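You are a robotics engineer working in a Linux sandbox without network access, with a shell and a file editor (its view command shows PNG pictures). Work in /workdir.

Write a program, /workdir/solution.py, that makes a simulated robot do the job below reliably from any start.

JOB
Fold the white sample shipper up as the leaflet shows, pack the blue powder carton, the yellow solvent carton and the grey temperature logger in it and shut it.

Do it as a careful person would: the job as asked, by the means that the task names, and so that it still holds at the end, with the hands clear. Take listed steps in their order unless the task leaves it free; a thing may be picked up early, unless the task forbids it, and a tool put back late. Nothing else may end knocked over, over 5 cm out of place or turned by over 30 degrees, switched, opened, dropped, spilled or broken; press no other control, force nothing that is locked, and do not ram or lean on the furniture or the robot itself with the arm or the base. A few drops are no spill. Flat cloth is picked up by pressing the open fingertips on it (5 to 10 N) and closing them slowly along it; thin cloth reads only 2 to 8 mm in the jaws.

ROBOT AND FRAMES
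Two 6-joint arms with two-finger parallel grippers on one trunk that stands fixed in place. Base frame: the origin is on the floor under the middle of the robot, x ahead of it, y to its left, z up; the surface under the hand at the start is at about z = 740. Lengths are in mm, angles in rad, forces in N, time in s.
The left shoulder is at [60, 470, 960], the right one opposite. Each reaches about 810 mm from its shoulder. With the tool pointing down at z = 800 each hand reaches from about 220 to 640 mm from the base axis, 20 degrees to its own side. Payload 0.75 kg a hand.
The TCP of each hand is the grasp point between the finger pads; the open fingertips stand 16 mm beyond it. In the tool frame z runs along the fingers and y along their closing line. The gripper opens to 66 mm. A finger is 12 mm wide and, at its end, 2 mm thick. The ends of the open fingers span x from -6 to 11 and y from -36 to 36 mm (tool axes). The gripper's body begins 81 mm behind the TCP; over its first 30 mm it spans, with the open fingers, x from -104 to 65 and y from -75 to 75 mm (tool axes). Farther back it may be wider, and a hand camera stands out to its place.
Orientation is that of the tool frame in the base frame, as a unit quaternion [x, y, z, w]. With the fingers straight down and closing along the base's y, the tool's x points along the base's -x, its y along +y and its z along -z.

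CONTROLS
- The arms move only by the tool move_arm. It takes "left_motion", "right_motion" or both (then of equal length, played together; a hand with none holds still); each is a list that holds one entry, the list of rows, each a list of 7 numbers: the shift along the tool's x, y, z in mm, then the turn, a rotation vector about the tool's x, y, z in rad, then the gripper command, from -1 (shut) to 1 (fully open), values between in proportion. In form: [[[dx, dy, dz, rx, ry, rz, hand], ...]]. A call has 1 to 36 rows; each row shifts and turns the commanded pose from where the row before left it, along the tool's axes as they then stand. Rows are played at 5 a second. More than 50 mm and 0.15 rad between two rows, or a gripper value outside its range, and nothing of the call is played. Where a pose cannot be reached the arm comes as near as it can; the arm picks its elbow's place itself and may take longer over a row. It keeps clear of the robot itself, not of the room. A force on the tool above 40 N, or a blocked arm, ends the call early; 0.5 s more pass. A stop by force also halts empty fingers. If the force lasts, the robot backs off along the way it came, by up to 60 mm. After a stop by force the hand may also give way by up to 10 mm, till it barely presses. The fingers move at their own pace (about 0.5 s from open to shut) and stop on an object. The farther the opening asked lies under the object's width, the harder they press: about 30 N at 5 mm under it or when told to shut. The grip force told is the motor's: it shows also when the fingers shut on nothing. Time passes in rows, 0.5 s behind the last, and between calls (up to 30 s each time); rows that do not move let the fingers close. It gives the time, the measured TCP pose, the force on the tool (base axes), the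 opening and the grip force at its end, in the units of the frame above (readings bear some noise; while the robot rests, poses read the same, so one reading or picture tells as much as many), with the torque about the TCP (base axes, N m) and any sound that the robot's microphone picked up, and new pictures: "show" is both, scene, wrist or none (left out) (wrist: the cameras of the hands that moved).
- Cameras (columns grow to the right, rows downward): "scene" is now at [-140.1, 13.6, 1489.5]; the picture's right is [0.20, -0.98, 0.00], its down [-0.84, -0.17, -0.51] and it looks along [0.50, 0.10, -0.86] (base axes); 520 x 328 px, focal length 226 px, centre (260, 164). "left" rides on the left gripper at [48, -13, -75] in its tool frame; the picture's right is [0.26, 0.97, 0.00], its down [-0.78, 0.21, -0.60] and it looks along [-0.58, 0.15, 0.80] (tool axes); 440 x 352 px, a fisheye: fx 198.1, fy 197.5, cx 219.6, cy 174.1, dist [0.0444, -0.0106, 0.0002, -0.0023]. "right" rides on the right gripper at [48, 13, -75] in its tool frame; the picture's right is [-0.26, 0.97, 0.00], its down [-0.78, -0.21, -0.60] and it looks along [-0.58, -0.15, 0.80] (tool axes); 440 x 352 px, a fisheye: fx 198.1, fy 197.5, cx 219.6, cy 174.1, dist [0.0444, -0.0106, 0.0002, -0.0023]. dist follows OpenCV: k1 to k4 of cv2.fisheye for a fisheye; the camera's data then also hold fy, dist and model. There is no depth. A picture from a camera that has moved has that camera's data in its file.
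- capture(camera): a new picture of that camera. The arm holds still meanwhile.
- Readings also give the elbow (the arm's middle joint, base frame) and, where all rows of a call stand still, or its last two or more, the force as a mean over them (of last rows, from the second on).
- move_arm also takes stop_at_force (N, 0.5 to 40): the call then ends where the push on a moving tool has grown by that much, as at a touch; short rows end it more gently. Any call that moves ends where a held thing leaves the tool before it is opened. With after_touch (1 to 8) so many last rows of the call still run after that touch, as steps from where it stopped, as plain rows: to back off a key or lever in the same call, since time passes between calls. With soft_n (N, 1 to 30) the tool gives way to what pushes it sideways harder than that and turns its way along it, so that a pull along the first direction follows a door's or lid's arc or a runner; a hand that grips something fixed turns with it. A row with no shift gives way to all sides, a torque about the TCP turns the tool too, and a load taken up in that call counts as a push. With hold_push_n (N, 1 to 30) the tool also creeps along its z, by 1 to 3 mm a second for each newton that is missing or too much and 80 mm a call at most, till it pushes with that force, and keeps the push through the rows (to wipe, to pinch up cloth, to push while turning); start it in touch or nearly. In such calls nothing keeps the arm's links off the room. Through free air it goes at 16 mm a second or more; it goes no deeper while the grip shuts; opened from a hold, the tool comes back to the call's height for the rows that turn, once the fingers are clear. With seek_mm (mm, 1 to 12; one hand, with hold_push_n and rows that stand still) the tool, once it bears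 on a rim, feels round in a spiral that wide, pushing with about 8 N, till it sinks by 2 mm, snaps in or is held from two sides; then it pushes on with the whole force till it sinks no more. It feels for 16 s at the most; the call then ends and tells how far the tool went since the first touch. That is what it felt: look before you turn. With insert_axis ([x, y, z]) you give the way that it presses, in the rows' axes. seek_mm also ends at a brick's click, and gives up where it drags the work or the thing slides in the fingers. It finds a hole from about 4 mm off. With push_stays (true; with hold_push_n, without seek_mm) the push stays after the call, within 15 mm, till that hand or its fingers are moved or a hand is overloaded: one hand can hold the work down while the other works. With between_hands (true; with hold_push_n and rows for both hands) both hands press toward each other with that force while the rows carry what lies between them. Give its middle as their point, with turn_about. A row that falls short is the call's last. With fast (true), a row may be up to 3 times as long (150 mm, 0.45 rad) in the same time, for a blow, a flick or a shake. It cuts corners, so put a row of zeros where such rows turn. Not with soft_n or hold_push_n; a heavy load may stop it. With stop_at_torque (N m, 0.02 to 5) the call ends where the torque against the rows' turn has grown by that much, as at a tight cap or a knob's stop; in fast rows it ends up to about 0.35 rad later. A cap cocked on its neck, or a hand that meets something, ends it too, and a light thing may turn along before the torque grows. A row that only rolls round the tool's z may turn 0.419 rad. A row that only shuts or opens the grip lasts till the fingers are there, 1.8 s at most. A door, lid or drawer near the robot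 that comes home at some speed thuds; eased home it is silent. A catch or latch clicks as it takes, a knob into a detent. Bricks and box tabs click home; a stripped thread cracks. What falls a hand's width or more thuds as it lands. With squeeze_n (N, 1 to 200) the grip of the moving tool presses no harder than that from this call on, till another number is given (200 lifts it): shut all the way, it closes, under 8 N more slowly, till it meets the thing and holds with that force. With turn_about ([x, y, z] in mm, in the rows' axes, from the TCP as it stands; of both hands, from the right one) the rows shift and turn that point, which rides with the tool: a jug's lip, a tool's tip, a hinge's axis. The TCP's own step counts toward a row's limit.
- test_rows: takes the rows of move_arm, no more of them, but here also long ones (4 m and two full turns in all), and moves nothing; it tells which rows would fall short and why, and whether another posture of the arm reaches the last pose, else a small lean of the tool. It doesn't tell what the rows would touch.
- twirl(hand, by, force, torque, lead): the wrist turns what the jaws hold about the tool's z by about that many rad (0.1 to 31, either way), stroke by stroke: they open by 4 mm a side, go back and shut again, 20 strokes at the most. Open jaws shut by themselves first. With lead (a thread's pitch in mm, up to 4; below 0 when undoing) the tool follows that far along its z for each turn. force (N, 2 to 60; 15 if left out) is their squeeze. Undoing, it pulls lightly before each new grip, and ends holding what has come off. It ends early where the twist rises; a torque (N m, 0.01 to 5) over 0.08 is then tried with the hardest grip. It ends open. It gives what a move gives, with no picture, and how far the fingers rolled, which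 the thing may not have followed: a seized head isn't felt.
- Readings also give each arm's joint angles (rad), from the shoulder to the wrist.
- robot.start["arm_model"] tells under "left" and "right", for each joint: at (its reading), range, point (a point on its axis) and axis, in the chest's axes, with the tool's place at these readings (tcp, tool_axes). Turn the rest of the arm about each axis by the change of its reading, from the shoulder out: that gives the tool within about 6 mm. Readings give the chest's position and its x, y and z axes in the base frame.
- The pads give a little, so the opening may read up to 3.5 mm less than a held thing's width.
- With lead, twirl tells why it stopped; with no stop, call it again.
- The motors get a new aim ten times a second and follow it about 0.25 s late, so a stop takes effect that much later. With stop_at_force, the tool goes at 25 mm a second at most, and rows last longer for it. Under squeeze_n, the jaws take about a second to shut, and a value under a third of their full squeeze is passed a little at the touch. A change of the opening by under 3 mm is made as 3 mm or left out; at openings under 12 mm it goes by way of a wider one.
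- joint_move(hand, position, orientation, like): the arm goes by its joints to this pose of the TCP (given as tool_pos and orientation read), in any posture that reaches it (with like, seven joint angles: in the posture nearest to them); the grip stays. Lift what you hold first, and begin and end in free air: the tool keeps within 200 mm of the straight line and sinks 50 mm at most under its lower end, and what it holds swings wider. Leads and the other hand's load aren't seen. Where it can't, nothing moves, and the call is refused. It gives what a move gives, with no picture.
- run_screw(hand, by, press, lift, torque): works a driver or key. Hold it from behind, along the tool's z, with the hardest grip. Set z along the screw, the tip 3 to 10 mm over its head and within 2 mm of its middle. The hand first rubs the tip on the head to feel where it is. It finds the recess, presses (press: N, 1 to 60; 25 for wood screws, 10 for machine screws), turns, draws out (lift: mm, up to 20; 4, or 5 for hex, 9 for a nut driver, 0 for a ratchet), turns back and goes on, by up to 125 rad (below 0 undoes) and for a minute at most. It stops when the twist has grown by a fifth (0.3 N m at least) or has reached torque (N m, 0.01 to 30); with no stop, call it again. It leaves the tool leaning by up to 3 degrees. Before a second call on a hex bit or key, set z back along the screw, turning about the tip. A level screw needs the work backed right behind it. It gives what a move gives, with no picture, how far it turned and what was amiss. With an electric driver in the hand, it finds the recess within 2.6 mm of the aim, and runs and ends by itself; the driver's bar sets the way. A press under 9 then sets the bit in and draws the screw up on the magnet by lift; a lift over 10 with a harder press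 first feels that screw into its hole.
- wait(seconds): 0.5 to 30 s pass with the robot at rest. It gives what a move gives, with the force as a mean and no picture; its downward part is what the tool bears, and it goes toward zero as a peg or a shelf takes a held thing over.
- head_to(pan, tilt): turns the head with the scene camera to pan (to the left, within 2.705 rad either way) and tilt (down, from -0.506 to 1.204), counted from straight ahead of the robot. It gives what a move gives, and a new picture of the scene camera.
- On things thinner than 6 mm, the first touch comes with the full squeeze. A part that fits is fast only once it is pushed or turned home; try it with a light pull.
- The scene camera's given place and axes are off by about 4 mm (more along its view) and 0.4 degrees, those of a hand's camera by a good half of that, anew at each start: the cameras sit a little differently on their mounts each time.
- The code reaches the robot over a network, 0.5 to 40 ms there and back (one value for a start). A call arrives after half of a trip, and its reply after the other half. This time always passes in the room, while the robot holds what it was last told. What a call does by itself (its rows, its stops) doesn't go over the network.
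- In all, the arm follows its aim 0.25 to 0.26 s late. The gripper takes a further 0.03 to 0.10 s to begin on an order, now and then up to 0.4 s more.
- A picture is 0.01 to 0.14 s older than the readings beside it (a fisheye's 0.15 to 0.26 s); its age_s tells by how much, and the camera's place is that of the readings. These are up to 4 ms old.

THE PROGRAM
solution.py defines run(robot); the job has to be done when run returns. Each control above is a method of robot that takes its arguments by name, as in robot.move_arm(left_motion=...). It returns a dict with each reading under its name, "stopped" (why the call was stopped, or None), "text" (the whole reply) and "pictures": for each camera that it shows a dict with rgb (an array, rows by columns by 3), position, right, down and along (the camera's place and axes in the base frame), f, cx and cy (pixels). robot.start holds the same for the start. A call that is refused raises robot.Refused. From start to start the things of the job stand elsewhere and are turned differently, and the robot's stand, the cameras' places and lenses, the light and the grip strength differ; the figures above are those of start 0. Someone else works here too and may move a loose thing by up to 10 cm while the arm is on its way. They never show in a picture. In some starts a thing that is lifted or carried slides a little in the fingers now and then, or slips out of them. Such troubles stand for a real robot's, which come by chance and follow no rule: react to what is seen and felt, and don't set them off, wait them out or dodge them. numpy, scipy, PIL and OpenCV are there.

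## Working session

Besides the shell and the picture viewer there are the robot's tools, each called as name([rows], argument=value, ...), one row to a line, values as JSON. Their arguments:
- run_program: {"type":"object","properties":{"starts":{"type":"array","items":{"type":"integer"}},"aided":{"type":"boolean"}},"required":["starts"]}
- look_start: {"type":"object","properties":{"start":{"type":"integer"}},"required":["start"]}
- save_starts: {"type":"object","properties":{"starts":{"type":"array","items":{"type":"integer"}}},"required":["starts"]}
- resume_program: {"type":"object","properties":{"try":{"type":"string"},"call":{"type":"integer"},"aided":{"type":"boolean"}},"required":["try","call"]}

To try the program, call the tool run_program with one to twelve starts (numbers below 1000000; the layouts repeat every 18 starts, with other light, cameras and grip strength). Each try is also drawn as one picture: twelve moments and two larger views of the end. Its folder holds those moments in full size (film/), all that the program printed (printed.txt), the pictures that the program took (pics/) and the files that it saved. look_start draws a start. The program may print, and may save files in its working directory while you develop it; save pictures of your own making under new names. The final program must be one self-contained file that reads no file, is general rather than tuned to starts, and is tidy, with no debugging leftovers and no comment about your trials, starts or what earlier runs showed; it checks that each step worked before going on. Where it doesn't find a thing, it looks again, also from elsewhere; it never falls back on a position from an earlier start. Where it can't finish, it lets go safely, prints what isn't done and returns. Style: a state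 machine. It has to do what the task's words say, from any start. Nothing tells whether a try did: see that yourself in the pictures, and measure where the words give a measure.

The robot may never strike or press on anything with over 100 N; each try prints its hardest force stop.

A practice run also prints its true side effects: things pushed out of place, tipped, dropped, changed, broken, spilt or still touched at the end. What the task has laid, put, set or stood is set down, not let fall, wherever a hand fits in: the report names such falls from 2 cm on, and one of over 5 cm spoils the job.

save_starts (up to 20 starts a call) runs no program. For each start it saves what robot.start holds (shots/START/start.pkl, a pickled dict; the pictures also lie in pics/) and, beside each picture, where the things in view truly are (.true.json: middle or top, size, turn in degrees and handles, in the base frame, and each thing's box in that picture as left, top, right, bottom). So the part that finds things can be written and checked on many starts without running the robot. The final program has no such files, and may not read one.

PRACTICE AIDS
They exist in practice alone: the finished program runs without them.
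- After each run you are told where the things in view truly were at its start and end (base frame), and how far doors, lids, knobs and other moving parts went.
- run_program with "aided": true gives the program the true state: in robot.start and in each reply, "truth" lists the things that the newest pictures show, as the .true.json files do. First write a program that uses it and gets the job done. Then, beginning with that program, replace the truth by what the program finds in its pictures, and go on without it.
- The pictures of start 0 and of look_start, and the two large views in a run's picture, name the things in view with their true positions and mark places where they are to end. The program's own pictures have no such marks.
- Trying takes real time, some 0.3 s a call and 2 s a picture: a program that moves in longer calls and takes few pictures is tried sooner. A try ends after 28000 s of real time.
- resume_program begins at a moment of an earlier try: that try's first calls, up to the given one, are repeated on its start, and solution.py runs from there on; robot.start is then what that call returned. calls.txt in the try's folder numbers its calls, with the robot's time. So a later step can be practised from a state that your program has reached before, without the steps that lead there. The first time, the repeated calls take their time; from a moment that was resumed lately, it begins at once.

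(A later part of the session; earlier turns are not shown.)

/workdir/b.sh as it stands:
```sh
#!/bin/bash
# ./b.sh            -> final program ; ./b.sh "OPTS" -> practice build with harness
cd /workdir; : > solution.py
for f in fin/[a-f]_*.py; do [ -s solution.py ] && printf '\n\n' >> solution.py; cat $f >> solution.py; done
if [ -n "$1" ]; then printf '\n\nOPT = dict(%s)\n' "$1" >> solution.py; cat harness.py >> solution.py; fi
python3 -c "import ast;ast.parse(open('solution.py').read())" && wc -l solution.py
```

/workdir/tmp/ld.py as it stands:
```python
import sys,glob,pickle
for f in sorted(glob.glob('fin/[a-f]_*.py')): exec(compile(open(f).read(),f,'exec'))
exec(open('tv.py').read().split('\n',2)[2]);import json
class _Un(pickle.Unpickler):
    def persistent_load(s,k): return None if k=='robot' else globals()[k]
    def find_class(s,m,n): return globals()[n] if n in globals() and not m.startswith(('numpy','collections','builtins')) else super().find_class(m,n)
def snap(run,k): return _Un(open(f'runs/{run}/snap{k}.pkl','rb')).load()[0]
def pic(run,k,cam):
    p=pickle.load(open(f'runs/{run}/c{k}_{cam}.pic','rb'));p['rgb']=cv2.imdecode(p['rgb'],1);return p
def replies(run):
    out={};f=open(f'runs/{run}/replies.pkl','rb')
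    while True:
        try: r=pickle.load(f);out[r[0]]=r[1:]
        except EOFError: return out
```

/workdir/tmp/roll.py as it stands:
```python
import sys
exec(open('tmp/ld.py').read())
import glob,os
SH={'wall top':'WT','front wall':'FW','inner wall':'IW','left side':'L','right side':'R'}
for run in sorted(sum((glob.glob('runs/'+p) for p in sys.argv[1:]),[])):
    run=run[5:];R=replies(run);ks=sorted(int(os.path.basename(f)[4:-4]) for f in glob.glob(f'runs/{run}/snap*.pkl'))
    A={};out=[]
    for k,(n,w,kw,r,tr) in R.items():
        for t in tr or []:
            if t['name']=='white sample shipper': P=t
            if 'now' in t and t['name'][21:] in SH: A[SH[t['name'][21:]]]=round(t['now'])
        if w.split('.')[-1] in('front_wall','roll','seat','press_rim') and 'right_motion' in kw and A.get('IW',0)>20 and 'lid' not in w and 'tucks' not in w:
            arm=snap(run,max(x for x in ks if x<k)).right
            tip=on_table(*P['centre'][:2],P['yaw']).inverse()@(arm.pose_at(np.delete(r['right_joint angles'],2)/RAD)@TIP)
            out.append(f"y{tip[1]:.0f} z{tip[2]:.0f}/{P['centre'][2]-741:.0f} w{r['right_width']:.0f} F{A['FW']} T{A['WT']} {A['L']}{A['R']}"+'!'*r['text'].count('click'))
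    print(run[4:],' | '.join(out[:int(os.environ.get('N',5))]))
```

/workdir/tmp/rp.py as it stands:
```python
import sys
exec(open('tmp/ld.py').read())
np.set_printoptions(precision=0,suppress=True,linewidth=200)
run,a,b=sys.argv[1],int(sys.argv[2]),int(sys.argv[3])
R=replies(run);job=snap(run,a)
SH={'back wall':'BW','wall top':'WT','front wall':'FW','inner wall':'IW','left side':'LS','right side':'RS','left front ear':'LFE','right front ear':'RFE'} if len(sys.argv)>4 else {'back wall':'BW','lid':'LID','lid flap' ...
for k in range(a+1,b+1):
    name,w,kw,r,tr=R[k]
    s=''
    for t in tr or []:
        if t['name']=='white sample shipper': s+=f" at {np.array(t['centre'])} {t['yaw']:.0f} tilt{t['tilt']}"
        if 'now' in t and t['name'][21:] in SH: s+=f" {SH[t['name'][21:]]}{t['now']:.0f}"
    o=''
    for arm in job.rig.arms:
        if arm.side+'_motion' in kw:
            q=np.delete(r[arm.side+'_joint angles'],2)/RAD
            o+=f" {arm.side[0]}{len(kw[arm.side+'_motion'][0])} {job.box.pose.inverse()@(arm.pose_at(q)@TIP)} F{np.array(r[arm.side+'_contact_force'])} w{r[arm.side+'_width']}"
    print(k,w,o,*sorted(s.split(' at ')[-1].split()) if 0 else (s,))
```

resume_program(try="050_start17", call=55, aided=true)

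```text
start 17: the program ran to its end; ended at 526 s after 110 calls; force stops 0; side effects: none; picture: runs/052_start17/film.png
truly, at the start (base frame, mm): white sample shipper middle [320.0, 231.0, 741.0], turned -84.0 degrees; blue powder carton middle [241.0, -142.0, 755.0], turned 34.0 degrees; white sample shipper inside top [322.0, 231.0, 743.0], turned -84.0 degrees; yellow solvent carton middle [456.0, -21.0, 755.0], turned 104.0 degrees; grey temperature logger middle [318.0, 14.0, 749.0], turned -83.0 degrees; white sample shipper left back ear middle [388.0, 347.0, 741.0], turned to 0.0 degrees (shut 90.0, open 0.0); white sample shipper right side middle [332.0, 123.0, 741.0], turned to 0.0 degrees (shut 90.0, open 0.0); white sample shipper left lid wing middle [468.0, 345.0, 741.0], turned to 0.0 degrees (shut 90.0, open 0.0); white sample shipper back wall middle [400.0, 240.0, 741.0], turned to -0.0 degrees (shut 90.0, open 0.0); white sample shipper left side middle [308.0, 338.0, 741.0], turned to 0.0 degrees (shut 90.0, open 0.0); white sample shipper right back ear middle [411.0, 132.0, 741.0], turned to 0.0 degrees (shut 90.0, open 0.0); white sample shipper right front ear middle [249.0, 115.0, 741.0], turned to -0.0 degrees (shut 90.0, open 0.0); white sample shipper lid middle [475.0, 248.0, 741.0], turned to -0.0 degrees (shut 90.0, open 0.0); white sample shipper lid flap middle [546.0, 255.0, 741.0], turned to 0.0 degrees (shut 90.0, open 0.0); white sample shipper right lid wing middle [488.0, 151.0, 741.0], turned to 0.0 degrees (shut 90.0, open 0.0); white sample shipper left front ear middle [226.0, 329.0, 741.0], turned to -0.0 degrees (shut 90.0, open 0.0)
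truly, at the end (base frame, mm): white sample shipper middle [376.0, 23.0, 741.0], turned 0.0 degrees; blue powder carton middle [309.0, -243.0, 755.0], turned 0.0 degrees; white sample shipper inside top [376.0, 24.0, 743.0], turned 0.0 degrees; yellow solvent carton middle [396.0, -244.0, 755.0], turned -179.0 degrees; grey temperature logger middle [474.0, -245.0, 749.0], turned 0.0 degrees; white sample shipper lid flap middle [374.0, 250.0, 742.0], turned to 0.5 degrees (shut 90.0, open 0.0); white sample shipper left lid wing middle [277.0, 181.0, 742.0], turned to 1.1 degrees (shut 90.0, open 0.0); white sample shipper lid middle [375.0, 179.0, 742.0], turned to -0.2 degrees (shut 90.0, open 0.0); white sample shipper right lid wing middle [472.0, 182.0, 742.0], turned to 0.8 degrees (shut 90.0, open 0.0); white sample shipper left back ear middle [313.0, 79.0, 763.0], turned to 86.6 degrees (shut 90.0, open 0.0); white sample shipper back wall middle [375.0, 103.0, 742.0], turned to 0.2 degrees (shut 90.0, open 0.0)
truly, parts that move: white sample shipper left back ear turns from 90 (shut) to 0 (open) degrees: 0 at the start, -40.1 to 149.9 on the way, 86.6 at the end; white sample shipper right side turns from 90 (shut) to 0 (open) degrees: 0 at the start, 0 to 144.9 on the way, 88.6 at the end; white sample shipper left lid wing turns from 90 (shut) to 0 (open) degrees: 0 at the start, 0 to 1.2 on the way, 1.1 at the end; white sample shipper back wall turns from 90 (shut) to 0 (open) degrees: -0 at the start, -2.6 to 1.4 on the way, 0.2 at the end; white sample shipper left side turns from 90 (shut) to 0 (open) degrees: 0 at the start, 0 to 149.4 on the way, 89.8 at the end; white sample shipper right back ear turns from 90 (shut) to 0 (open) degrees: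 0 at the start, -24.5 to 150.9 on the way, 86.6 at the end; white sample shipper right front ear turns from 90 (shut) to 0 (open) degrees: -0 at the start, -24.6 to 150 on the way, 89.5 at the end; white sample shipper lid turns from 90 (shut) to 0 (open) degrees: -0 at the start, -0.3 to 1.9 on the way, -0.2 at the end
161 work.seat heard: click, click
END t=526 real=494 at 376 23 0 err 4 -0 1 LS90(-1) RS89(+0) LFE90(-0) RBE87(+1) LBE87(+1) RFE90(-0) FW89(+1) WT80(+2) IW99(-2)
```

```bash
cd /workdir && grep -v -E "feel|stroke" runs/052_start17/log.txt | cut -c1-150; python3 tmp/roll.py '052*'
```

```text
== 55 SIDES t=175 real=121
56 sides.hold_down 250-0 at 327 4 -56 err 4 1 1 
58 sides.work 177-0 at 328 5 -55 err 3 1 -0 
63 sides.work 119-49 177-0 176-0 177-0 at 333 1 -55 err 2 2 -0 LS38(-1)
67 sides.work 160-0 120-56 122-65 122-55 at 333 1 -55 err 2 2 -0 LS85(-1) LFE-10(+0) LBE-10(-0)
71 sides.work 171-0 125-46 124-63 124-55 at 333 1 -55 err 3 2 -0 LS89(-1) LFE-18(+7) LBE-18(+0)
74 sides.hold_down 253-0 at 332 1 -55 err 2 3 -0 
76 sides.work 202-0 at 332 1 -55 err 3 3 -0 
81 sides.work 195-0 195-0 196-0 196-0 at 332 2 -55 err 3 2 0 RS9(-1)
86 sides.work 142-34 141-33 183-0 184-0 at 332 2 -55 err 2 2 0 RS43(-0)
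90 sides.work 191-0 190-0 117-73 117-75 at 332 2 -55 err 3 3 0 RS85(-1) RBE-10(-0) RFE-10(+0)
== 92 FRONT_EARS t=290 real=231
109 front_ears.hold_down 307-0 at 375 -33 -2 err 2 2 0 
111 ears.take 194-0 at 375 -33 -2 err 3 2 -0 
116 ears.fold 254-0 245-0 244-0 at 370 -33 -3 err 3 2 -0 LFE87(+0)
117 ears.take 349-0 at 370 -33 -3 err 3 1 -0 
122 ears.fold 276-0 259-4 249-17 at 372 -33 -3 err 2 2 0 RFE87(-1)
== 124 BACK_EARS t=386 real=330
131 back_ears.hold_down 339-0 at 374 33 1 err 3 2 -0 
133 ears.take 200-0 at 375 34 1 err 2 1 -0 
138 ears.fold 282-0 278-0 261-0 at 374 34 1 err 3 1 0 LBE87(-0)
139 ears.take 279-1 at 374 34 1 err 2 1 0 
144 ears.fold 259-0 254-4 242-12 at 375 34 1 err 2 1 0 RBE87(+0)
== 146 FRONT_WALL t=464 real=423
147 rock.hold_down 316-0 at 374 31 1 err 3 2 -0 
149 rock.take 219-0 at 374 31 1 err 3 2 -0 
155 front_wall.rock 217-0 221-0 221-0 at 375 23 0 err 2 2 0 FW18(+0)
156 front_wall.hold_down 296-0 at 375 23 0 err 2 2 0 
158 work.stand_up 258-0 at 376 21 0 err 4 2 1 
161 work.seat heard: click, click
== 165 FRONT_WALL t=526 real=494
== 165 LOCK t=526 real=494
== 165 LID t=526 real=494
halted
END t=526 real=494 at 376 23 0 err 4 -0 1 LS90(-1) RS89(+0) LFE90(-0) RBE87(+1) LBE87(+1) RFE90(-0) FW89(+1) WT80(+2) IW99(-2)
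start17 y-54 z3/0 w9 F90 T81 9089!! | y-53 z3/0 w9 F90 T81 9089
```

```bash
cd /workdir && ./b.sh "setbacks=4"
```

```text
2108 solution.py
```

run_program(starts=[20,23,24,25,27,12,32,16,10], aided=true)

```text
start 20: the program ran to its end; ended at 796 s after 239 calls; force stops 0; side effects: none; picture: runs/053_start20/film.png
truly, at the start (base frame, mm): white sample shipper middle [431.0, 125.0, 741.0], turned -23.0 degrees; blue powder carton middle [351.0, -355.0, 755.0], turned -36.0 degrees; white sample shipper inside top [432.0, 127.0, 743.0], turned -23.0 degrees; yellow solvent carton middle [403.0, -133.0, 755.0], turned 165.0 degrees; grey temperature logger middle [309.0, -78.0, 749.0], turned -129.0 degrees; white sample shipper left side middle [332.0, 167.0, 741.0], turned to 0.0 degrees (shut 90.0, open 0.0); white sample shipper left front ear middle [300.0, 91.0, 741.0], turned to -0.0 degrees (shut 90.0, open 0.0); white sample shipper left back ear middle [363.0, 241.0, 741.0], turned to 0.0 degrees (shut 90.0, open 0.0); white sample shipper front wall middle [400.0, 51.0, 741.0], turned to -0.0 degrees (shut 90.0, open 0.0); white sample shipper wall top middle [390.0, 28.0, 741.0], turned to -0.0 degrees (shut 90.0, open 0.0); white sample shipper back wall middle [463.0, 200.0, 741.0], turned to -0.0 degrees (shut 90.0, open 0.0); white sample shipper inner wall middle [381.0, 5.0, 741.0], turned to 0.0 degrees (shut 90.0, open 0.0); white sample shipper left lid wing middle [403.0, 310.0, 741.0], turned to 0.0 degrees (shut 90.0, open 0.0); white sample shipper lid middle [492.0, 269.0, 741.0], turned to -0.0 degrees (shut 90.0, open 0.0); white sample shipper right front ear middle [499.0, 7.0, 741.0], turned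 to -0.0 degrees (shut 90.0, open 0.0); white sample shipper right side middle [531.0, 83.0, 741.0], turned to 0.0 degrees (shut 90.0, open 0.0)
truly, at the end (base frame, mm): white sample shipper inside top [387.0, -31.0, 743.0], turned 0.0 degrees; white sample shipper wall top middle [387.0, -89.0, 784.0], turned to 90.7 degrees (shut 90.0, open 0.0); white sample shipper front wall middle [387.0, -92.0, 763.0], turned to 89.3 degrees (shut 90.0, open 0.0); white sample shipper inner wall middle [387.0, -85.0, 763.0], turned to 88.3 degrees (shut 90.0, open 0.0); white sample shipper lid flap middle [387.0, -81.0, 764.0], turned to 84.9 degrees (shut 90.0, open 0.0)
truly, parts that move: white sample shipper left side turns from 90 (shut) to 0 (open) degrees: 0 at the start, 0 to 148.3 on the way, 89.5 at the end; white sample shipper left front ear turns from 90 (shut) to 0 (open) degrees: -0 at the start, -35.8 to 150.2 on the way, 89.6 at the end; white sample shipper left back ear turns from 90 (shut) to 0 (open) degrees: 0 at the start, -35.8 to 149.6 on the way, 89.3 at the end; white sample shipper front wall turns from 90 (shut) to 0 (open) degrees: -0 at the start, -2.8 to 90 on the way, 89.3 at the end; white sample shipper wall top turns from 90 (shut) to 0 (open) degrees: -0 at the start, -0.5 to 97.9 on the way, 90.7 at the end; white sample shipper back wall turns from 90 (shut) to 0 (open) degrees: -0 at the start, -2.3 to 90.6 on the way, 87.2 at the end; white sample shipper inner wall turns from 90 (shut) to 0 (open) degrees: 0 at the start, 0 to 107.1 on the way, 88.3 at the end; white sample shipper left lid wing turns from 90 (shut) to 0 (open) degrees: 0 at the start, 0 to 151.3 on the way, 88.3 at the end
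22 SETBACK [('clear', 1617), ('run', 1496), ('run', 1499)]
Setback while moving the items out of the way: the logger is not between the fingers.
165 work.seat heard: click, click
END t=796 real=860 at 387 -33 0 err -7 -0 -0 LW88(-1) LBE89(-0) FL85(-25) RFE90(-2) IW88(+9) LID95(-1) LS90(+3) WT91(-8) BW87(+0) FW89(-1) RS90(+3) LFE90(-4) RW87(+2) RBE89(-0)

start 23: the program ran to its end; ended at 833 s after 260 calls; force stops 0; side effects: none; picture: runs/053_start23/film.png
truly, at the start (base frame, mm): white sample shipper middle [397.0, 237.0, 741.0], turned -69.0 degrees; blue powder carton middle [387.0, -49.0, 755.0], turned -67.0 degrees; white sample shipper inside top [399.0, 238.0, 743.0], turned -69.0 degrees; yellow solvent carton middle [382.0, -176.0, 755.0], turned 126.0 degrees; grey temperature logger middle [494.0, 58.0, 749.0], turned -70.0 degrees; white sample shipper front wall middle [322.0, 208.0, 741.0], turned to -0.0 degrees (shut 90.0, open 0.0); white sample shipper wall top middle [299.0, 199.0, 741.0], turned to -0.0 degrees (shut 90.0, open 0.0); white sample shipper right front ear middle [359.0, 106.0, 741.0], turned to -0.0 degrees (shut 90.0, open 0.0); white sample shipper inner wall middle [276.0, 190.0, 741.0], turned to 0.0 degrees (shut 90.0, open 0.0); white sample shipper right side middle [436.0, 136.0, 741.0], turned to 0.0 degrees (shut 90.0, open 0.0); white sample shipper left front ear middle [281.0, 308.0, 741.0], turned to -0.0 degrees (shut 90.0, open 0.0); white sample shipper left side middle [358.0, 338.0, 741.0], turned to 0.0 degrees (shut 90.0, open 0.0); white sample shipper back wall middle [473.0, 266.0, 741.0], turned to -0.0 degrees (shut 90.0, open 0.0); white sample shipper right back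 ear middle [511.0, 165.0, 741.0], turned to 0.0 degrees (shut 90.0, open 0.0); white sample shipper left back ear middle [433.0, 366.0, 741.0], turned to 0.0 degrees (shut 90.0, open 0.0); white sample shipper lid middle [543.0, 293.0, 741.0], turned to -0.0 degrees (shut 90.0, open 0.0)
truly, at the end (base frame, mm): white sample shipper inside top [378.0, -33.0, 743.0], turned -1.0 degrees; white sample shipper wall top middle [377.0, -91.0, 784.0], turned to 91.0 degrees (shut 90.0, open 0.0); white sample shipper front wall middle [376.0, -94.0, 763.0], turned to 89.3 degrees (shut 90.0, open 0.0); white sample shipper inner wall middle [377.0, -87.0, 763.0], turned to 88.1 degrees (shut 90.0, open 0.0)
truly, parts that move: white sample shipper front wall turns from 90 (shut) to 0 (open) degrees: -0 at the start, -4.2 to 90.6 on the way, 89.3 at the end; white sample shipper wall top turns from 90 (shut) to 0 (open) degrees: -0 at the start, -0.7 to 98.1 on the way, 91 at the end; white sample shipper right front ear turns from 90 (shut) to 0 (open) degrees: -0 at the start, -35 to 150.2 on the way, 89.6 at the end; white sample shipper inner wall turns from 90 (shut) to 0 (open) degrees: 0 at the start, 0 to 104.9 on the way, 88.1 at the end; white sample shipper right side turns from 90 (shut) to 0 (open) degrees: 0 at the start, 0 to 148.2 on the way, 89.5 at the end; white sample shipper left front ear turns from 90 (shut) to 0 (open) degrees: -0 at the start, -44.1 to 150.9 on the way, 89.6 at the end; white sample shipper left side turns from 90 (shut) to 0 (open) degrees: 0 at the start, 0 to 150.3 on the way, 89.8 at the end; white sample shipper back wall turns from 90 (shut) to 0 (open) degrees: -0 at the start, -2.8 to 90.6 on the way, 87.2 at the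 end
28 SETBACK [('clear', 1617), ('run', 1496), ('run', 1499)]
Setback while moving the items out of the way: the logger is not between the fingers.
186 work.seat heard: click, click
END t=833 real=895 at 378 -35 -1 err 4 3 0 LS90(+3) RFE90(-1) LFE90(-10) LBE89(-0) RS90(+3) LW88(-2) IW88(+9) WT91(-8) FW89(-2) RBE89(-0) BW87(+2) LID95(-2) FL85(-25) RW88(+1)

start 24: the program ran to its end; ended at 740 s after 221 calls; force stops 0; side effects: none; picture: runs/053_start24/film.png
truly, at the start (base frame, mm): white sample shipper middle [484.0, 194.0, 741.0], turned -25.0 degrees; blue powder carton middle [381.0, -27.0, 755.0], turned -158.0 degrees; white sample shipper inside top [485.0, 196.0, 743.0], turned -25.0 degrees; yellow solvent carton middle [301.0, -129.0, 755.0], turned 76.0 degrees; grey temperature logger middle [505.0, -204.0, 749.0], turned -115.0 degrees; white sample shipper inner wall middle [429.0, 76.0, 741.0], turned to 0.0 degrees (shut 90.0, open 0.0); white sample shipper left side middle [386.0, 240.0, 741.0], turned to 0.0 degrees (shut 90.0, open 0.0); white sample shipper left front ear middle [351.0, 164.0, 741.0], turned to -0.0 degrees (shut 90.0, open 0.0); white sample shipper wall top middle [440.0, 98.0, 741.0], turned to -0.0 degrees (shut 90.0, open 0.0); white sample shipper left back ear middle [420.0, 312.0, 741.0], turned to 0.0 degrees (shut 90.0, open 0.0); white sample shipper right front ear middle [547.0, 74.0, 741.0], turned to -0.0 degrees (shut 90.0, open 0.0); white sample shipper front wall middle [450.0, 121.0, 741.0], turned to -0.0 degrees (shut 90.0, open 0.0); white sample shipper back wall middle [518.0, 268.0, 741.0], turned to -0.0 degrees (shut 90.0, open 0.0); white sample shipper left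 lid wing middle [462.0, 380.0, 741.0], turned to 0.0 degrees (shut 90.0, open 0.0); white sample shipper lid middle [549.0, 336.0, 741.0], turned to -0.0 degrees (shut 90.0, open 0.0); white sample shipper right side middle [582.0, 149.0, 741.0], turned to 0.0 degrees (shut 90.0, open 0.0)
truly, at the end (base frame, mm): white sample shipper inside top [383.0, -31.0, 743.0], turned -1.0 degrees; white sample shipper wall top middle [382.0, -89.0, 785.0], turned to 89.5 degrees (shut 90.0, open 0.0); white sample shipper front wall middle [382.0, -92.0, 763.0], turned to 89.3 degrees (shut 90.0, open 0.0); white sample shipper inner wall middle [382.0, -85.0, 763.0], turned to 89.5 degrees (shut 90.0, open 0.0); white sample shipper lid flap middle [382.0, -81.0, 766.0], turned to 86.0 degrees (shut 90.0, open 0.0)
truly, parts that move: white sample shipper inner wall turns from 90 (shut) to 0 (open) degrees: 0 at the start, 0 to 107.9 on the way, 89.5 at the end; white sample shipper left side turns from 90 (shut) to 0 (open) degrees: 0 at the start, 0 to 146.4 on the way, 89.2 at the end; white sample shipper left front ear turns from 90 (shut) to 0 (open) degrees: -0 at the start, -27.9 to 150.6 on the way, 89.5 at the end; white sample shipper wall top turns from 90 (shut) to 0 (open) degrees: -0 at the start, -0.6 to 98.1 on the way, 89.5 at the end; white sample shipper left back ear turns from 90 (shut) to 0 (open) degrees: 0 at the start, -27.9 to 150 on the way, 89.4 at the end; white sample shipper right front ear turns from 90 (shut) to 0 (open) degrees: -0 at the start, -24.8 to 152 on the way, 89.6 at the end; white sample shipper front wall turns from 90 (shut) to 0 (open) degrees: -0 at the start, -2.1 to 90.3 on the way, 89.3 at the end; white sample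 shipper back wall turns from 90 (shut) to 0 (open) degrees: -0 at the start, -1.7 to 90.6 on the way, 87.1 at the end
147 work.seat heard: click, click
END t=740 real=847 at 383 -33 -1 err -3 -0 -0 LW88(+1) LBE89(-2) IW90(+4) WT90(-10) LS89(+4) RFE90(-3) FW89(-0) LID94(-1) LFE90(-5) BW87(-3) FL86(-25) RW88(+2) RBE89(-2) RS89(-0)

start 25: the program ran to its end; ended at 774 s after 240 calls; force stops 0; side effects: none; picture: runs/053_start25/film.png
truly, at the start (base frame, mm): white sample shipper middle [450.0, 166.0, 741.0], turned -3.0 degrees; blue powder carton middle [558.0, -213.0, 755.0], turned -83.0 degrees; white sample shipper inside top [451.0, 168.0, 743.0], turned -3.0 degrees; yellow solvent carton middle [475.0, -93.0, 755.0], turned 139.0 degrees; grey temperature logger middle [392.0, -76.0, 749.0], turned -85.0 degrees; white sample shipper left front ear middle [338.0, 90.0, 741.0], turned to -0.0 degrees (shut 90.0, open 0.0); white sample shipper left side middle [343.0, 172.0, 741.0], turned to 0.0 degrees (shut 90.0, open 0.0); white sample shipper front wall middle [446.0, 85.0, 741.0], turned to -0.0 degrees (shut 90.0, open 0.0); white sample shipper left back ear middle [348.0, 252.0, 741.0], turned to 0.0 degrees (shut 90.0, open 0.0); white sample shipper wall top middle [444.0, 61.0, 741.0], turned to -0.0 degrees (shut 90.0, open 0.0); white sample shipper inner wall middle [443.0, 36.0, 741.0], turned to 0.0 degrees (shut 90.0, open 0.0); white sample shipper back wall middle [455.0, 247.0, 741.0], turned to -0.0 degrees (shut 90.0, open 0.0); white sample shipper left lid wing middle [362.0, 331.0, 741.0], turned to 0.0 degrees (shut 90.0, open 0.0); white sample shipper right front ear middle [553.0, 77.0,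 741.0], turned to -0.0 degrees (shut 90.0, open 0.0); white sample shipper right side middle [558.0, 160.0, 741.0], turned to 0.0 degrees (shut 90.0, open 0.0); white sample shipper lid middle [460.0, 322.0, 741.0], turned to -0.0 degrees (shut 90.0, open 0.0)
truly, at the end (base frame, mm): white sample shipper middle [385.0, -32.0, 741.0], turned -1.0 degrees; white sample shipper inside top [385.0, -30.0, 743.0], turned -1.0 degrees; white sample shipper wall top middle [385.0, -88.0, 785.0], turned to 89.3 degrees (shut 90.0, open 0.0); white sample shipper front wall middle [385.0, -91.0, 763.0], turned to 89.3 degrees (shut 90.0, open 0.0); white sample shipper inner wall middle [385.0, -84.0, 763.0], turned to 89.7 degrees (shut 90.0, open 0.0); white sample shipper lid flap middle [385.0, -80.0, 767.0], turned to 86.1 degrees (shut 90.0, open 0.0)
truly, parts that move: white sample shipper left front ear turns from 90 (shut) to 0 (open) degrees: -0 at the start, -27.9 to 150.9 on the way, 89.5 at the end; white sample shipper left side turns from 90 (shut) to 0 (open) degrees: 0 at the start, 0 to 146.5 on the way, 89.3 at the end; white sample shipper front wall turns from 90 (shut) to 0 (open) degrees: -0 at the start, -2.7 to 90.5 on the way, 89.3 at the end; white sample shipper left back ear turns from 90 (shut) to 0 (open) degrees: 0 at the start, -27.9 to 149.7 on the way, 89.3 at the end; white sample shipper wall top turns from 90 (shut) to 0 (open) degrees: -0 at the start, -0.6 to 97.6 on the way, 89.3 at the end; white sample shipper inner wall turns from 90 (shut) to 0 (open) degrees: 0 at the start, 0 to 108.8 on the way, 89.7 at the end; white sample shipper back wall turns from 90 (shut) to 0 (open) degrees: -0 at the start, -3.3 to 90.6 on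 the way, 87 at the end; white sample shipper left lid wing turns from 90 (shut) to 0 (open) degrees: 0 at the start, 0 to 150.8 on the way, 87.6 at the end
166 work.seat heard: click, click
END t=774 real=852 at 385 -32 -1 err -1 -1 0 LW88(-2) FL86(-26) LBE89(-1) LID93(+1) BW87(-1) IW90(+7) LS89(+3) LFE90(-7) WT89(-6) RW88(+2) FW89(+0) RBE89(-1) RS89(+3) RFE90(-3)

start 27: the program ran to its end; ended at 867 s after 264 calls; force stops 1, the hardest at 40 N; side effects: none; picture: runs/053_start27/film.png
truly, at the start (base frame, mm): white sample shipper middle [388.0, 269.0, 741.0], turned -94.0 degrees; blue powder carton middle [344.0, -194.0, 755.0], turned -18.0 degrees; white sample shipper inside top [390.0, 269.0, 743.0], turned -94.0 degrees; yellow solvent carton middle [578.0, -38.0, 755.0], turned -167.0 degrees; grey temperature logger middle [392.0, -19.0, 749.0], turned 161.0 degrees; white sample shipper front wall middle [308.0, 275.0, 741.0], turned to -0.0 degrees (shut 90.0, open 0.0); white sample shipper wall top middle [283.0, 277.0, 741.0], turned to -0.0 degrees (shut 90.0, open 0.0); white sample shipper right side middle [380.0, 162.0, 741.0], turned to 0.0 degrees (shut 90.0, open 0.0); white sample shipper right front ear middle [298.0, 168.0, 741.0], turned to -0.0 degrees (shut 90.0, open 0.0); white sample shipper inner wall middle [259.0, 279.0, 741.0], turned to 0.0 degrees (shut 90.0, open 0.0); white sample shipper back wall middle [469.0, 263.0, 741.0], turned to -0.0 degrees (shut 90.0, open 0.0); white sample shipper right back ear middle [460.0, 156.0, 741.0], turned to 0.0 degrees (shut 90.0, open 0.0); white sample shipper left side middle [397.0, 377.0, 741.0], turned to 0.0 degrees (shut 90.0, open 0.0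); white sample shipper left front ear middle [314.0, 383.0, 741.0], turned to -0.0 degrees (shut 90.0, open 0.0); white sample shipper left back ear middle [476.0, 371.0, 741.0], turned to 0.0 degrees (shut 90.0, open 0.0); white sample shipper lid middle [544.0, 258.0, 741.0], turned to -0.0 degrees (shut 90.0, open 0.0)
truly, at the end (base frame, mm): white sample shipper inside top [386.0, -29.0, 743.0], turned 0.0 degrees; white sample shipper wall top middle [386.0, -87.0, 784.0], turned to 90.9 degrees (shut 90.0, open 0.0); white sample shipper front wall middle [386.0, -90.0, 763.0], turned to 89.3 degrees (shut 90.0, open 0.0); white sample shipper inner wall middle [386.0, -83.0, 763.0], turned to 88.2 degrees (shut 90.0, open 0.0); white sample shipper lid flap middle [386.0, -79.0, 764.0], turned to 84.8 degrees (shut 90.0, open 0.0)
truly, parts that move: white sample shipper front wall turns from 90 (shut) to 0 (open) degrees: -0 at the start, -1.5 to 90.1 on the way, 89.3 at the end; white sample shipper wall top turns from 90 (shut) to 0 (open) degrees: -0 at the start, -0.6 to 96.8 on the way, 90.9 at the end; white sample shipper right side turns from 90 (shut) to 0 (open) degrees: 0 at the start, 0 to 148.8 on the way, 89.7 at the end; white sample shipper right front ear turns from 90 (shut) to 0 (open) degrees: -0 at the start, -37.4 to 152.3 on the way, 89.6 at the end; white sample shipper inner wall turns from 90 (shut) to 0 (open) degrees: 0 at the start, 0 to 110.5 on the way, 88.2 at the end; white sample shipper back wall turns from 90 (shut) to 0 (open) degrees: -0 at the start, -2.7 to 90.6 on the way, 87.2 at the end; white sample shipper right back ear turns from 90 (shut) to 0 (open) degrees: 0 at the start, -37.3 to 151.2 on the way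, 89.3 at the end; white sample shipper left side turns from 90 (shut) to 0 (open) degrees: 0 at the start, 0 to 151.4 on the way, 89.8 at the end
117 SETBACK [('front_ears', 1708), ('ears', 1701), ('fold', 1430), ('play', 990)]
Setback while folding the front ears in: a move ended early: stopped in row 24 (right hand): the force on the tool passed its limit at 40 N (the readings are from after the stop); the commanded pose is now the measured one.
192 lock.press_rim heard: click, click
END t=867 real=908 at 386 -31 0 err -4 1 0 LFE90(-5) LS90(+3) WT91(-10) IW88(+7) FW89(-2) LBE89(-1) BW87(+2) RFE90(-4) RS90(+3) LW88(-2) RBE89(-0) LID95(-2) FL85(-25) RW88(+2)

start 12: the program ran to its end; ended at 934 s after 301 calls; force stops 1, the hardest at 40 N; side effects: none; picture: runs/053_start12/film.png
truly, at the start (base frame, mm): white sample shipper middle [515.0, 213.0, 741.0], turned 120.0 degrees; blue powder carton middle [406.0, -81.0, 755.0], turned 157.0 degrees; white sample shipper inside top [513.0, 213.0, 743.0], turned 120.0 degrees; yellow solvent carton middle [518.0, -163.0, 755.0], turned -64.0 degrees; grey temperature logger middle [541.0, -23.0, 749.0], turned -116.0 degrees; white sample shipper right back ear middle [392.0, 267.0, 741.0], turned to 0.0 degrees (shut 90.0, open 0.0); white sample shipper right lid wing middle [329.0, 218.0, 741.0], turned to 0.0 degrees (shut 90.0, open 0.0); white sample shipper back wall middle [445.0, 173.0, 741.0], turned to -0.0 degrees (shut 90.0, open 0.0); white sample shipper right side middle [461.0, 307.0, 741.0], turned to 0.0 degrees (shut 90.0, open 0.0); white sample shipper lid middle [380.0, 135.0, 741.0], turned to -0.0 degrees (shut 90.0, open 0.0); white sample shipper lid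 flap middle [318.0, 99.0, 741.0], turned to 0.0 degrees (shut 90.0, open 0.0); white sample shipper right front ear middle [532.0, 348.0, 741.0], turned to -0.0 degrees (shut 90.0, open 0.0); white sample shipper front wall middle [585.0, 254.0, 741.0], turned to -0.0 degrees (shut 90.0, open 0.0); white sample shipper left back ear middle [500.0, 80.0, 741.0], turned to 0.0 degrees (shut 90.0, open 0.0); white sample shipper left lid wing middle [426.0, 49.0, 741.0], turned to 0.0 degrees (shut 90.0, open 0.0); white sample shipper wall top middle [606.0, 266.0, 741.0], turned to -0.0 degrees (shut 90.0, open 0.0)
truly, at the end (base frame, mm): white sample shipper inside top [376.0, -38.0, 743.0], turned -2.0 degrees; white sample shipper wall top middle [374.0, -96.0, 785.0], turned to 85.5 degrees (shut 90.0, open 0.0); white sample shipper front wall middle [374.0, -99.0, 763.0], turned to 89.3 degrees (shut 90.0, open 0.0); white sample shipper inner wall middle [374.0, -92.0, 764.0], turned to 93.5 degrees (shut 90.0, open 0.0); white sample shipper lid flap middle [374.0, -88.0, 767.0], turned to 86.5 degrees (shut 90.0, open 0.0)
truly, parts that move: white sample shipper right back ear turns from 90 (shut) to 0 (open) degrees: 0 at the start, -27.9 to 150.8 on the way, 89.3 at the end; white sample shipper right lid wing turns from 90 (shut) to 0 (open) degrees: 0 at the start, 0 to 150.9 on the way, 87.8 at the end; white sample shipper back wall turns from 90 (shut) to 0 (open) degrees: -0 at the start, -4.3 to 90.6 on the way, 87 at the end; white sample shipper right side turns from 90 (shut) to 0 (open) degrees: 0 at the start, 0 to 146.1 on the way, 89.2 at the end; white sample shipper lid turns from 90 (shut) to 0 (open) degrees: -0 at the start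, -2.6 to 92.9 on the way, 92.9 at the end; white sample shipper lid flap turns from 90 (shut) to 0 (open) degrees: 0 at the start, -15.9 to 119.7 on the way, 86.5 at the end; white sample shipper right front ear turns from 90 (shut) to 0 (open) degrees: -0 at the start, -27.9 to 150.7 on the way, 89.6 at the end; white sample shipper front wall turns from 90 (shut) to 0 (open) degrees: -0 at the start, -2.7 to 90.5 on the way, 89.3 at the end
55 SETBACK [('place', 1678), ('slide', 1671), ('stroke', 1651), ('play', 990)]
Setback while bringing the blank between the hands: a move ended early: stopped in row 4 (left hand): the force on the tool passed its limit at 40 N (the readings are from after the stop); the commanded pose is now the measured on
179 SETBACK [('back_ears', 1716), ('ears', 1703)]
Setback while folding the back ears in: the left back ear has sprung back.
227 work.seat heard: click, click
END t=934 real=1053 at 376 -40 -2 err -0 1 1 RBE89(-1) RS89(-1) RW88(+1) RFE90(-5) FL86(-26) LW88(+1) LID93(+2) BW87(-5) LBE89(-1) FW89(+1) WT86(-3) IW94(+2) LS89(+4) LFE90(-7)

start 32: the program ran to its end; ended at 801 s after 251 calls; force stops 1, the hardest at 40 N; side effects: none; picture: runs/053_start32/film.png
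truly, at the start (base frame, mm): white sample shipper middle [549.0, 216.0, 741.0], turned 0.0 degrees; blue powder carton middle [548.0, -167.0, 755.0], turned 106.0 degrees; white sample shipper inside top [549.0, 218.0, 743.0], turned 0.0 degrees; yellow solvent carton middle [494.0, -44.0, 755.0], turned -28.0 degrees; grey temperature logger middle [332.0, -15.0, 749.0], turned -72.0 degrees; white sample shipper left side middle [441.0, 215.0, 741.0], turned to 0.0 degrees (shut 90.0, open 0.0); white sample shipper left back ear middle [440.0, 295.0, 741.0], turned to 0.0 degrees (shut 90.0, open 0.0); white sample shipper left front ear middle [442.0, 132.0, 741.0], turned to -0.0 degrees (shut 90.0, open 0.0); white sample shipper left lid wing middle [450.0, 374.0, 741.0], turned to 0.0 degrees (shut 90.0, open 0.0); white sample shipper back wall middle [548.0, 297.0, 741.0], turned to -0.0 degrees (shut 90.0, open 0.0); white sample shipper front wall middle [550.0, 135.0, 741.0], turned to -0.0 degrees (shut 90.0, open 0.0); white sample shipper wall top middle [550.0, 110.0, 741.0], turned to -0.0 degrees (shut 90.0, open 0.0); white sample shipper lid middle [548.0, 372.0, 741.0], turned to -0.0 degrees (shut 90.0, open 0.0); white sample shipper inner wall middle [550.0, 86.0, 741.0], turned to 0.0 degrees (shut 90.0, open 0.0); white sample shipper lid flap middle [547.0, 443.0, 741.0], turned to 0.0 degrees (shut 90.0, open 0.0); white sample shipper right side middle [657.0, 217.0, 741.0], turned to 0.0 degrees (shut 90.0, open 0.0)
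truly, at the end (base frame, mm): white sample shipper inside top [387.0, -32.0, 743.0], turned -1.0 degrees; white sample shipper wall top middle [386.0, -89.0, 784.0], turned to 91.0 degrees (shut 90.0, open 0.0); white sample shipper front wall middle [386.0, -93.0, 763.0], turned to 89.3 degrees (shut 90.0, open 0.0); white sample shipper inner wall middle [386.0, -86.0, 763.0], turned to 88.1 degrees (shut 90.0, open 0.0); white sample shipper lid flap middle [386.0, -81.0, 765.0], turned to 85.5 degrees (shut 90.0, open 0.0)
truly, parts that move: white sample shipper left side turns from 90 (shut) to 0 (open) degrees: 0 at the start, 0 to 146.9 on the way, 89.4 at the end; white sample shipper left back ear turns from 90 (shut) to 0 (open) degrees: 0 at the start, -29.1 to 149.7 on the way, 89.3 at the end; white sample shipper left front ear turns from 90 (shut) to 0 (open) degrees: -0 at the start, -29.2 to 151 on the way, 89.6 at the end; white sample shipper left lid wing turns from 90 (shut) to 0 (open) degrees: 0 at the start, 0 to 151.5 on the way, 88.4 at the end; white sample shipper back wall turns from 90 (shut) to 0 (open) degrees: -0 at the start, -4.8 to 90.6 on the way, 87.1 at the end; white sample shipper front wall turns from 90 (shut) to 0 (open) degrees: -0 at the start, -2.8 to 90.4 on the way, 89.3 at the end; white sample shipper wall top turns from 90 (shut) to 0 (open) degrees: -0 at the start, -0.6 to 98.1 on the way, 91 at the end; white sample shipper lid turns from 90 (shut) to 0 (open) degrees: -0 at the start, -2.3 to 94 on the way, 94 at the end
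45 SETBACK [('place', 1678), ('slide', 1671), ('stroke', 1651), ('play', 990)]
Setback while bringing the blank between the hands: a move ended early: stopped in row 3 (left hand): the force on the tool passed its limit at 40 N (the readings are from after the stop); the commanded pose is now the measured on
177 work.seat heard: click, click
END t=801 real=891 at 387 -33 -1 err 2 -2 0 LW88(-1) LBE89(-1) FL86(-26) LID94(-1) LS89(+3) BW87(+1) LFE90(-5) RW88(+2) RBE89(-0) RS89(+3) FW89(-1) WT91(-9) IW88(+8) RFE90(-3)

start 16: the program ran to its end; ended at 771 s after 252 calls; force stops 0; side effects: none; picture: runs/053_start16/film.png
truly, at the start (base frame, mm): white sample shipper middle [462.0, 234.0, 741.0], turned -13.0 degrees; blue powder carton middle [467.0, -94.0, 755.0], turned -137.0 degrees; white sample shipper inside top [462.0, 236.0, 743.0], turned -13.0 degrees; yellow solvent carton middle [532.0, 30.0, 755.0], turned 5.0 degrees; grey temperature logger middle [465.0, -191.0, 749.0], turned 162.0 degrees; white sample shipper left side middle [356.0, 259.0, 741.0], turned to 0.0 degrees (shut 90.0, open 0.0); white sample shipper back wall middle [480.0, 313.0, 741.0], turned to -0.0 degrees (shut 90.0, open 0.0); white sample shipper left back ear middle [375.0, 337.0, 741.0], turned to 0.0 degrees (shut 90.0, open 0.0); white sample shipper front wall middle [443.0, 156.0, 741.0], turned to -0.0 degrees (shut 90.0, open 0.0); white sample shipper left front ear middle [338.0, 178.0, 741.0], turned to -0.0 degrees (shut 90.0, open 0.0); white sample shipper wall top middle [438.0, 131.0, 741.0], turned to -0.0 degrees (shut 90.0, open 0.0); white sample shipper inner wall middle [432.0, 108.0, 741.0], turned to 0.0 degrees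 (shut 90.0, open 0.0); white sample shipper left lid wing middle [403.0, 411.0, 741.0], turned to 0.0 degrees (shut 90.0, open 0.0); white sample shipper lid middle [497.0, 386.0, 741.0], turned to -0.0 degrees (shut 90.0, open 0.0); white sample shipper right side middle [567.0, 210.0, 741.0], turned to 0.0 degrees (shut 90.0, open 0.0); white sample shipper right back ear middle [585.0, 288.0, 741.0], turned to 0.0 degrees (shut 90.0, open 0.0)
truly, at the end (base frame, mm): white sample shipper middle [382.0, 18.0, 742.0], turned -1.0 degrees; blue powder carton middle [414.0, -248.0, 755.0], turned -179.0 degrees; white sample shipper inside top [382.0, 19.0, 743.0], turned -1.0 degrees; yellow solvent carton middle [552.0, -251.0, 755.0], turned 0.0 degrees; grey temperature logger middle [481.0, -249.0, 749.0], turned 180.0 degrees; white sample shipper wall top middle [381.0, -39.0, 786.0], turned to 70.8 degrees (shut 90.0, open 0.0); white sample shipper inner wall middle [381.0, -33.0, 766.0], turned to 103.6 degrees (shut 90.0, open 0.0); white sample shipper front wall middle [381.0, -42.0, 763.0], turned to 89.2 degrees (shut 90.0, open 0.0); white sample shipper right side middle [469.0, 16.0, 763.0], turned to 89.7 degrees (shut 90.0, open 0.0); white sample shipper right back ear middle [445.0, 73.0, 763.0], turned to 87.7 degrees (shut 90.0, open 0.0); white sample shipper left side middle [295.0, 19.0, 763.0], turned to 89.4 degrees (shut 90.0, open 0.0); white sample shipper left back ear middle [321.0, 76.0, 763.0], turned to 87.2 degrees (shut 90.0, open 0.0); white sample shipper back wall middle [384.0, 98.0, 742.0], turned to -0.0 degrees (shut 90.0, open 0.0); white sample shipper lid middle [385.0, 174.0, 742.0], turned to 0.0 degrees (shut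 90.0, open 0.0); white sample shipper right lid wing middle [483.0, 175.0, 742.0], turned to 0.7 degrees (shut 90.0, open 0.0); white sample shipper left lid wing middle [287.0, 178.0, 742.0], turned to 1.1 degrees (shut 90.0, open 0.0)
truly, parts that move: white sample shipper left side turns from 90 (shut) to 0 (open) degrees: 0 at the start, 0 to 146.5 on the way, 89.4 at the end; white sample shipper back wall turns from 90 (shut) to 0 (open) degrees: -0 at the start, -2.2 to 3.1 on the way, -0 at the end; white sample shipper left back ear turns from 90 (shut) to 0 (open) degrees: 0 at the start, -27.9 to 150.3 on the way, 87.2 at the end; white sample shipper front wall turns from 90 (shut) to 0 (open) degrees: -0 at the start, -1.6 to 90.5 on the way, 89.2 at the end; white sample shipper left front ear turns from 90 (shut) to 0 (open) degrees: -0 at the start, -27.9 to 150 on the way, 89.6 at the end; white sample shipper wall top turns from 90 (shut) to 0 (open) degrees: -0 at the start, -0.6 to 98.2 on the way, 70.8 at the end; white sample shipper inner wall turns from 90 (shut) to 0 (open) degrees: 0 at the start, 0 to 108.2 on the way, 103.6 at the end; white sample shipper left lid wing turns from 90 (shut) to 0 (open) degrees: 0 at the start, 0 to 1.5 on the way, 1.1 at the end
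173 SETBACK [('front_wall', 1752), ('work', 1381), ('turn_in', 1370)]
Setback while raising the front wall: the inner wall is not folded against the front wall.
193 SETBACK [('lock', 1778)]
Setback while locking the inner wall: the tabs have not clicked home.
213 SETBACK [('lock', 1778)]
Setback while locking the inner wall: the tabs have not clicked home.
232 SETBACK [('lock', 1778)]
Setback while locking the inner wall: the tabs have not clicked home.
252 SETBACK [('lock', 1778)]
END t=771 real=798 at 382 18 -1 err -5 4 0 LBE87(-0) LS89(-0) IW104(-21) WT71(+23) FW89(-1) LFE90(-5) RFE90(-8) RBE88(-0) RS90(-1)

start 10: the program ran to its end; ended at 798 s after 241 calls; force stops 0; side effects: none; picture: runs/053_start10/film.png
truly, at the start (base frame, mm): white sample shipper middle [465.0, 260.0, 741.0], turned -13.0 degrees; blue powder carton middle [433.0, -108.0, 755.0], turned -106.0 degrees; white sample shipper inside top [466.0, 262.0, 743.0], turned -13.0 degrees; yellow solvent carton middle [514.0, -34.0, 755.0], turned -171.0 degrees; grey temperature logger middle [383.0, 52.0, 749.0], turned 150.0 degrees; white sample shipper left side middle [360.0, 284.0, 741.0], turned to 0.0 degrees (shut 90.0, open 0.0); white sample shipper left front ear middle [342.0, 204.0, 741.0], turned to -0.0 degrees (shut 90.0, open 0.0); white sample shipper left back ear middle [378.0, 363.0, 741.0], turned to 0.0 degrees (shut 90.0, open 0.0); white sample shipper inner wall middle [436.0, 134.0, 741.0], turned to 0.0 degrees (shut 90.0, open 0.0); white sample shipper front wall middle [447.0, 182.0, 741.0], turned to -0.0 degrees (shut 90.0, open 0.0); white sample shipper back wall middle [483.0, 339.0, 741.0], turned to -0.0 degrees (shut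 90.0, open 0.0); white sample shipper wall top middle [442.0, 157.0, 741.0], turned to -0.0 degrees (shut 90.0, open 0.0); white sample shipper left lid wing middle [406.0, 437.0, 741.0], turned to 0.0 degrees (shut 90.0, open 0.0); white sample shipper lid middle [500.0, 413.0, 741.0], turned to -0.0 degrees (shut 90.0, open 0.0); white sample shipper right side middle [571.0, 236.0, 741.0], turned to 0.0 degrees (shut 90.0, open 0.0); white sample shipper right front ear middle [552.0, 156.0, 741.0], turned to -0.0 degrees (shut 90.0, open 0.0)
truly, at the end (base frame, mm): white sample shipper inside top [378.0, -33.0, 743.0], turned -1.0 degrees; white sample shipper wall top middle [377.0, -91.0, 785.0], turned to 88.4 degrees (shut 90.0, open 0.0); white sample shipper front wall middle [377.0, -94.0, 763.0], turned to 89.3 degrees (shut 90.0, open 0.0); white sample shipper inner wall middle [377.0, -87.0, 764.0], turned to 90.6 degrees (shut 90.0, open 0.0); white sample shipper lid flap middle [377.0, -82.0, 764.0], turned to 85.3 degrees (shut 90.0, open 0.0)
truly, parts that move: white sample shipper left side turns from 90 (shut) to 0 (open) degrees: 0 at the start, 0 to 146.7 on the way, 89.4 at the end; white sample shipper left front ear turns from 90 (shut) to 0 (open) degrees: -0 at the start, -28.1 to 151.4 on the way, 89.5 at the end; white sample shipper left back ear turns from 90 (shut) to 0 (open) degrees: 0 at the start, -28 to 150.1 on the way, 89.3 at the end; white sample shipper inner wall turns from 90 (shut) to 0 (open) degrees: 0 at the start, 0 to 107.9 on the way, 90.6 at the end; white sample shipper front wall turns from 90 (shut) to 0 (open) degrees: -0 at the start, -2.3 to 90.5 on the way, 89.3 at the end; white sample shipper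 back wall turns from 90 (shut) to 0 (open) degrees: -0 at the start, -4.3 to 90.6 on the way, 87.2 at the end; white sample shipper wall top turns from 90 (shut) to 0 (open) degrees: -0 at the start, -0.6 to 97.6 on the way, 88.4 at the end; white sample shipper left lid wing turns from 90 (shut) to 0 (open) degrees: 0 at the start, 0 to 150.2 on the way, 88.1 at the end
167 work.seat heard: click, click
END t=798 real=913 at 378 -35 -1 err 2 1 0 LW88(+2) LBE89(-1) LS89(+3) IW91(+5) LID94(+1) BW87(-1) FL85(-26) WT88(-7) LFE90(-8) FW89(-0) RFE90(-1) RW88(+1) RBE89(-1) RS90(+2)
```

```bash
cd /workdir && rm -rf tmp/fin_v2; cp -r fin tmp/fin_v2; grep -E "^(1[5-9][0-9]|20[0-9]) |^==" runs/053_start16/log.txt | grep -v -E "feel" | tail -42 | cut -c1-140; python3 tmp/rp.py 053_start16 156 193 f 2>&1 | cut -c1-170 | tail -26
```

```text
== 0 SURVEY t=0 real=0
== 3 CALIBRATE t=4 real=5
== 12 CLEAR t=38 real=30
== 18 CLEAR t=56 real=45
== 24 CLEAR t=74 real=62
== 30 CLEAR t=90 real=80
== 36 CLEAR t=112 real=98
== 42 CLEAR t=131 real=126
== 43 PLACE t=132 real=128
== 67 SIDES t=203 real=221
== 105 FRONT_EARS t=323 real=378
== 137 BACK_EARS t=421 real=526
151 ears.fold 254-0 253-0 232-0 at 381 31 0 err -7 4 0 LBE87(-1)
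152 ears.take 259-0 at 381 31 0 err -6 4 0 
157 ears.fold 251-0 240-2 235-10 at 382 31 -1 err -7 4 1 RBE88(-1)
== 159 FRONT_WALL t=498 real=600
160 rock.hold_down 307-0 at 382 29 -1 err -6 5 1 
162 rock.take 211-0 at 382 30 -1 err -6 3 1 
168 front_wall.rock 204-0 205-0 205-0 at 384 23 -1 err -6 3 0 FW19(+1)
169 front_wall.hold_down 262-0 at 384 23 -1 err -8 4 0 
171 work.stand_up 243-0 at 385 21 -1 err -5 5 1 
173 SETBACK [('front_wall', 1752), ('work', 1381), ('turn_in', 1370)]
179 recover.find_box 132-50 at 385 23 -1 err -6 3 1 LS90(-3) IW108(-108) WT70(-70) FW90(-70) LFE90(-3) RFE90(-2)
184 inspect.find_box 348-82 at 385 23 -1 err -7 3 1 IW108(-108) WT70(-70) FW90(-70)
184 recover.inspect 353-82 458-0 454-0 459-0 at 385 23 -1 err -7 3 1 IW108(-39) WT70(-24)
184 recover.inspect 462-0 462-0 462-0 393-3 at 385 23 -1 err -7 3 1 IW108(-40) WT70(-24)
184 recover.inspect 459-0 at 385 23 -1 err -7 3 1 IW108(-40) WT70(-24)
== 184 FRONT_WALL t=578 real=662
== 184 LOCK t=578 real=662
185 lock.press_rim 226-0 at 385 23 -1 err -5 3 1 IW108(-13) WT70(+13)
188 lock.press_rim 206-0 at 385 23 -1 err -5 2 1 IW108(-13) WT70(+14) LFE90(-5)
191 lock.press_rim 272-0 at 385 22 -1 err -5 4 1 IW107(-13) WT70(+14) LFE90(-5) RFE90(-5)
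193 SETBACK [('lock', 1778)]
199 recover.find_box 155-0 at 384 22 -1 err -8 3 0 IW107(-13) WT70(+14) LFE90(-5) RFE90(-5)
204 inspect.find_box 476-0 at 384 22 -1 err -7 4 1 IW107(-13) WT70(+15) LFE90(-5) RFE90(-6)
204 recover.inspect 467-0 459-0 458-0 451-0 at 384 22 -1 err -7 4 1 IW107(-17) WT70(+19) LFE90(-5) RFE90(-7)
204 recover.inspect 467-0 at 384 22 -1 err -7 4 1 IW107(-17) WT70(+20) LFE90(-5) RFE90(-7)
== 204 LOCK t=635 real=701
205 lock.press_rim 231-0 at 384 22 -1 err -4 4 1 IW107(-18) WT70(+20) LFE90(-5) RFE90(-7)
208 lock.press_rim 226-0 at 384 22 -1 err -4 4 1 IW106(-18) WT70(+20) LFE90(-5) RFE90(-7)
== 223 LOCK t=689 real=741
== 243 LOCK t=745 real=780
Traceback (most recent call last):
  File "/workdir/tmp/rp.py", line 5, in <module>
    R=replies(run);job=snap(run,a)
                       ~~~~^^^^^^^
  File "<string>", line 7, in snap
FileNotFoundError: [Errno 2] No such file or directory: 'runs/053_start16/snap156.pkl'
```

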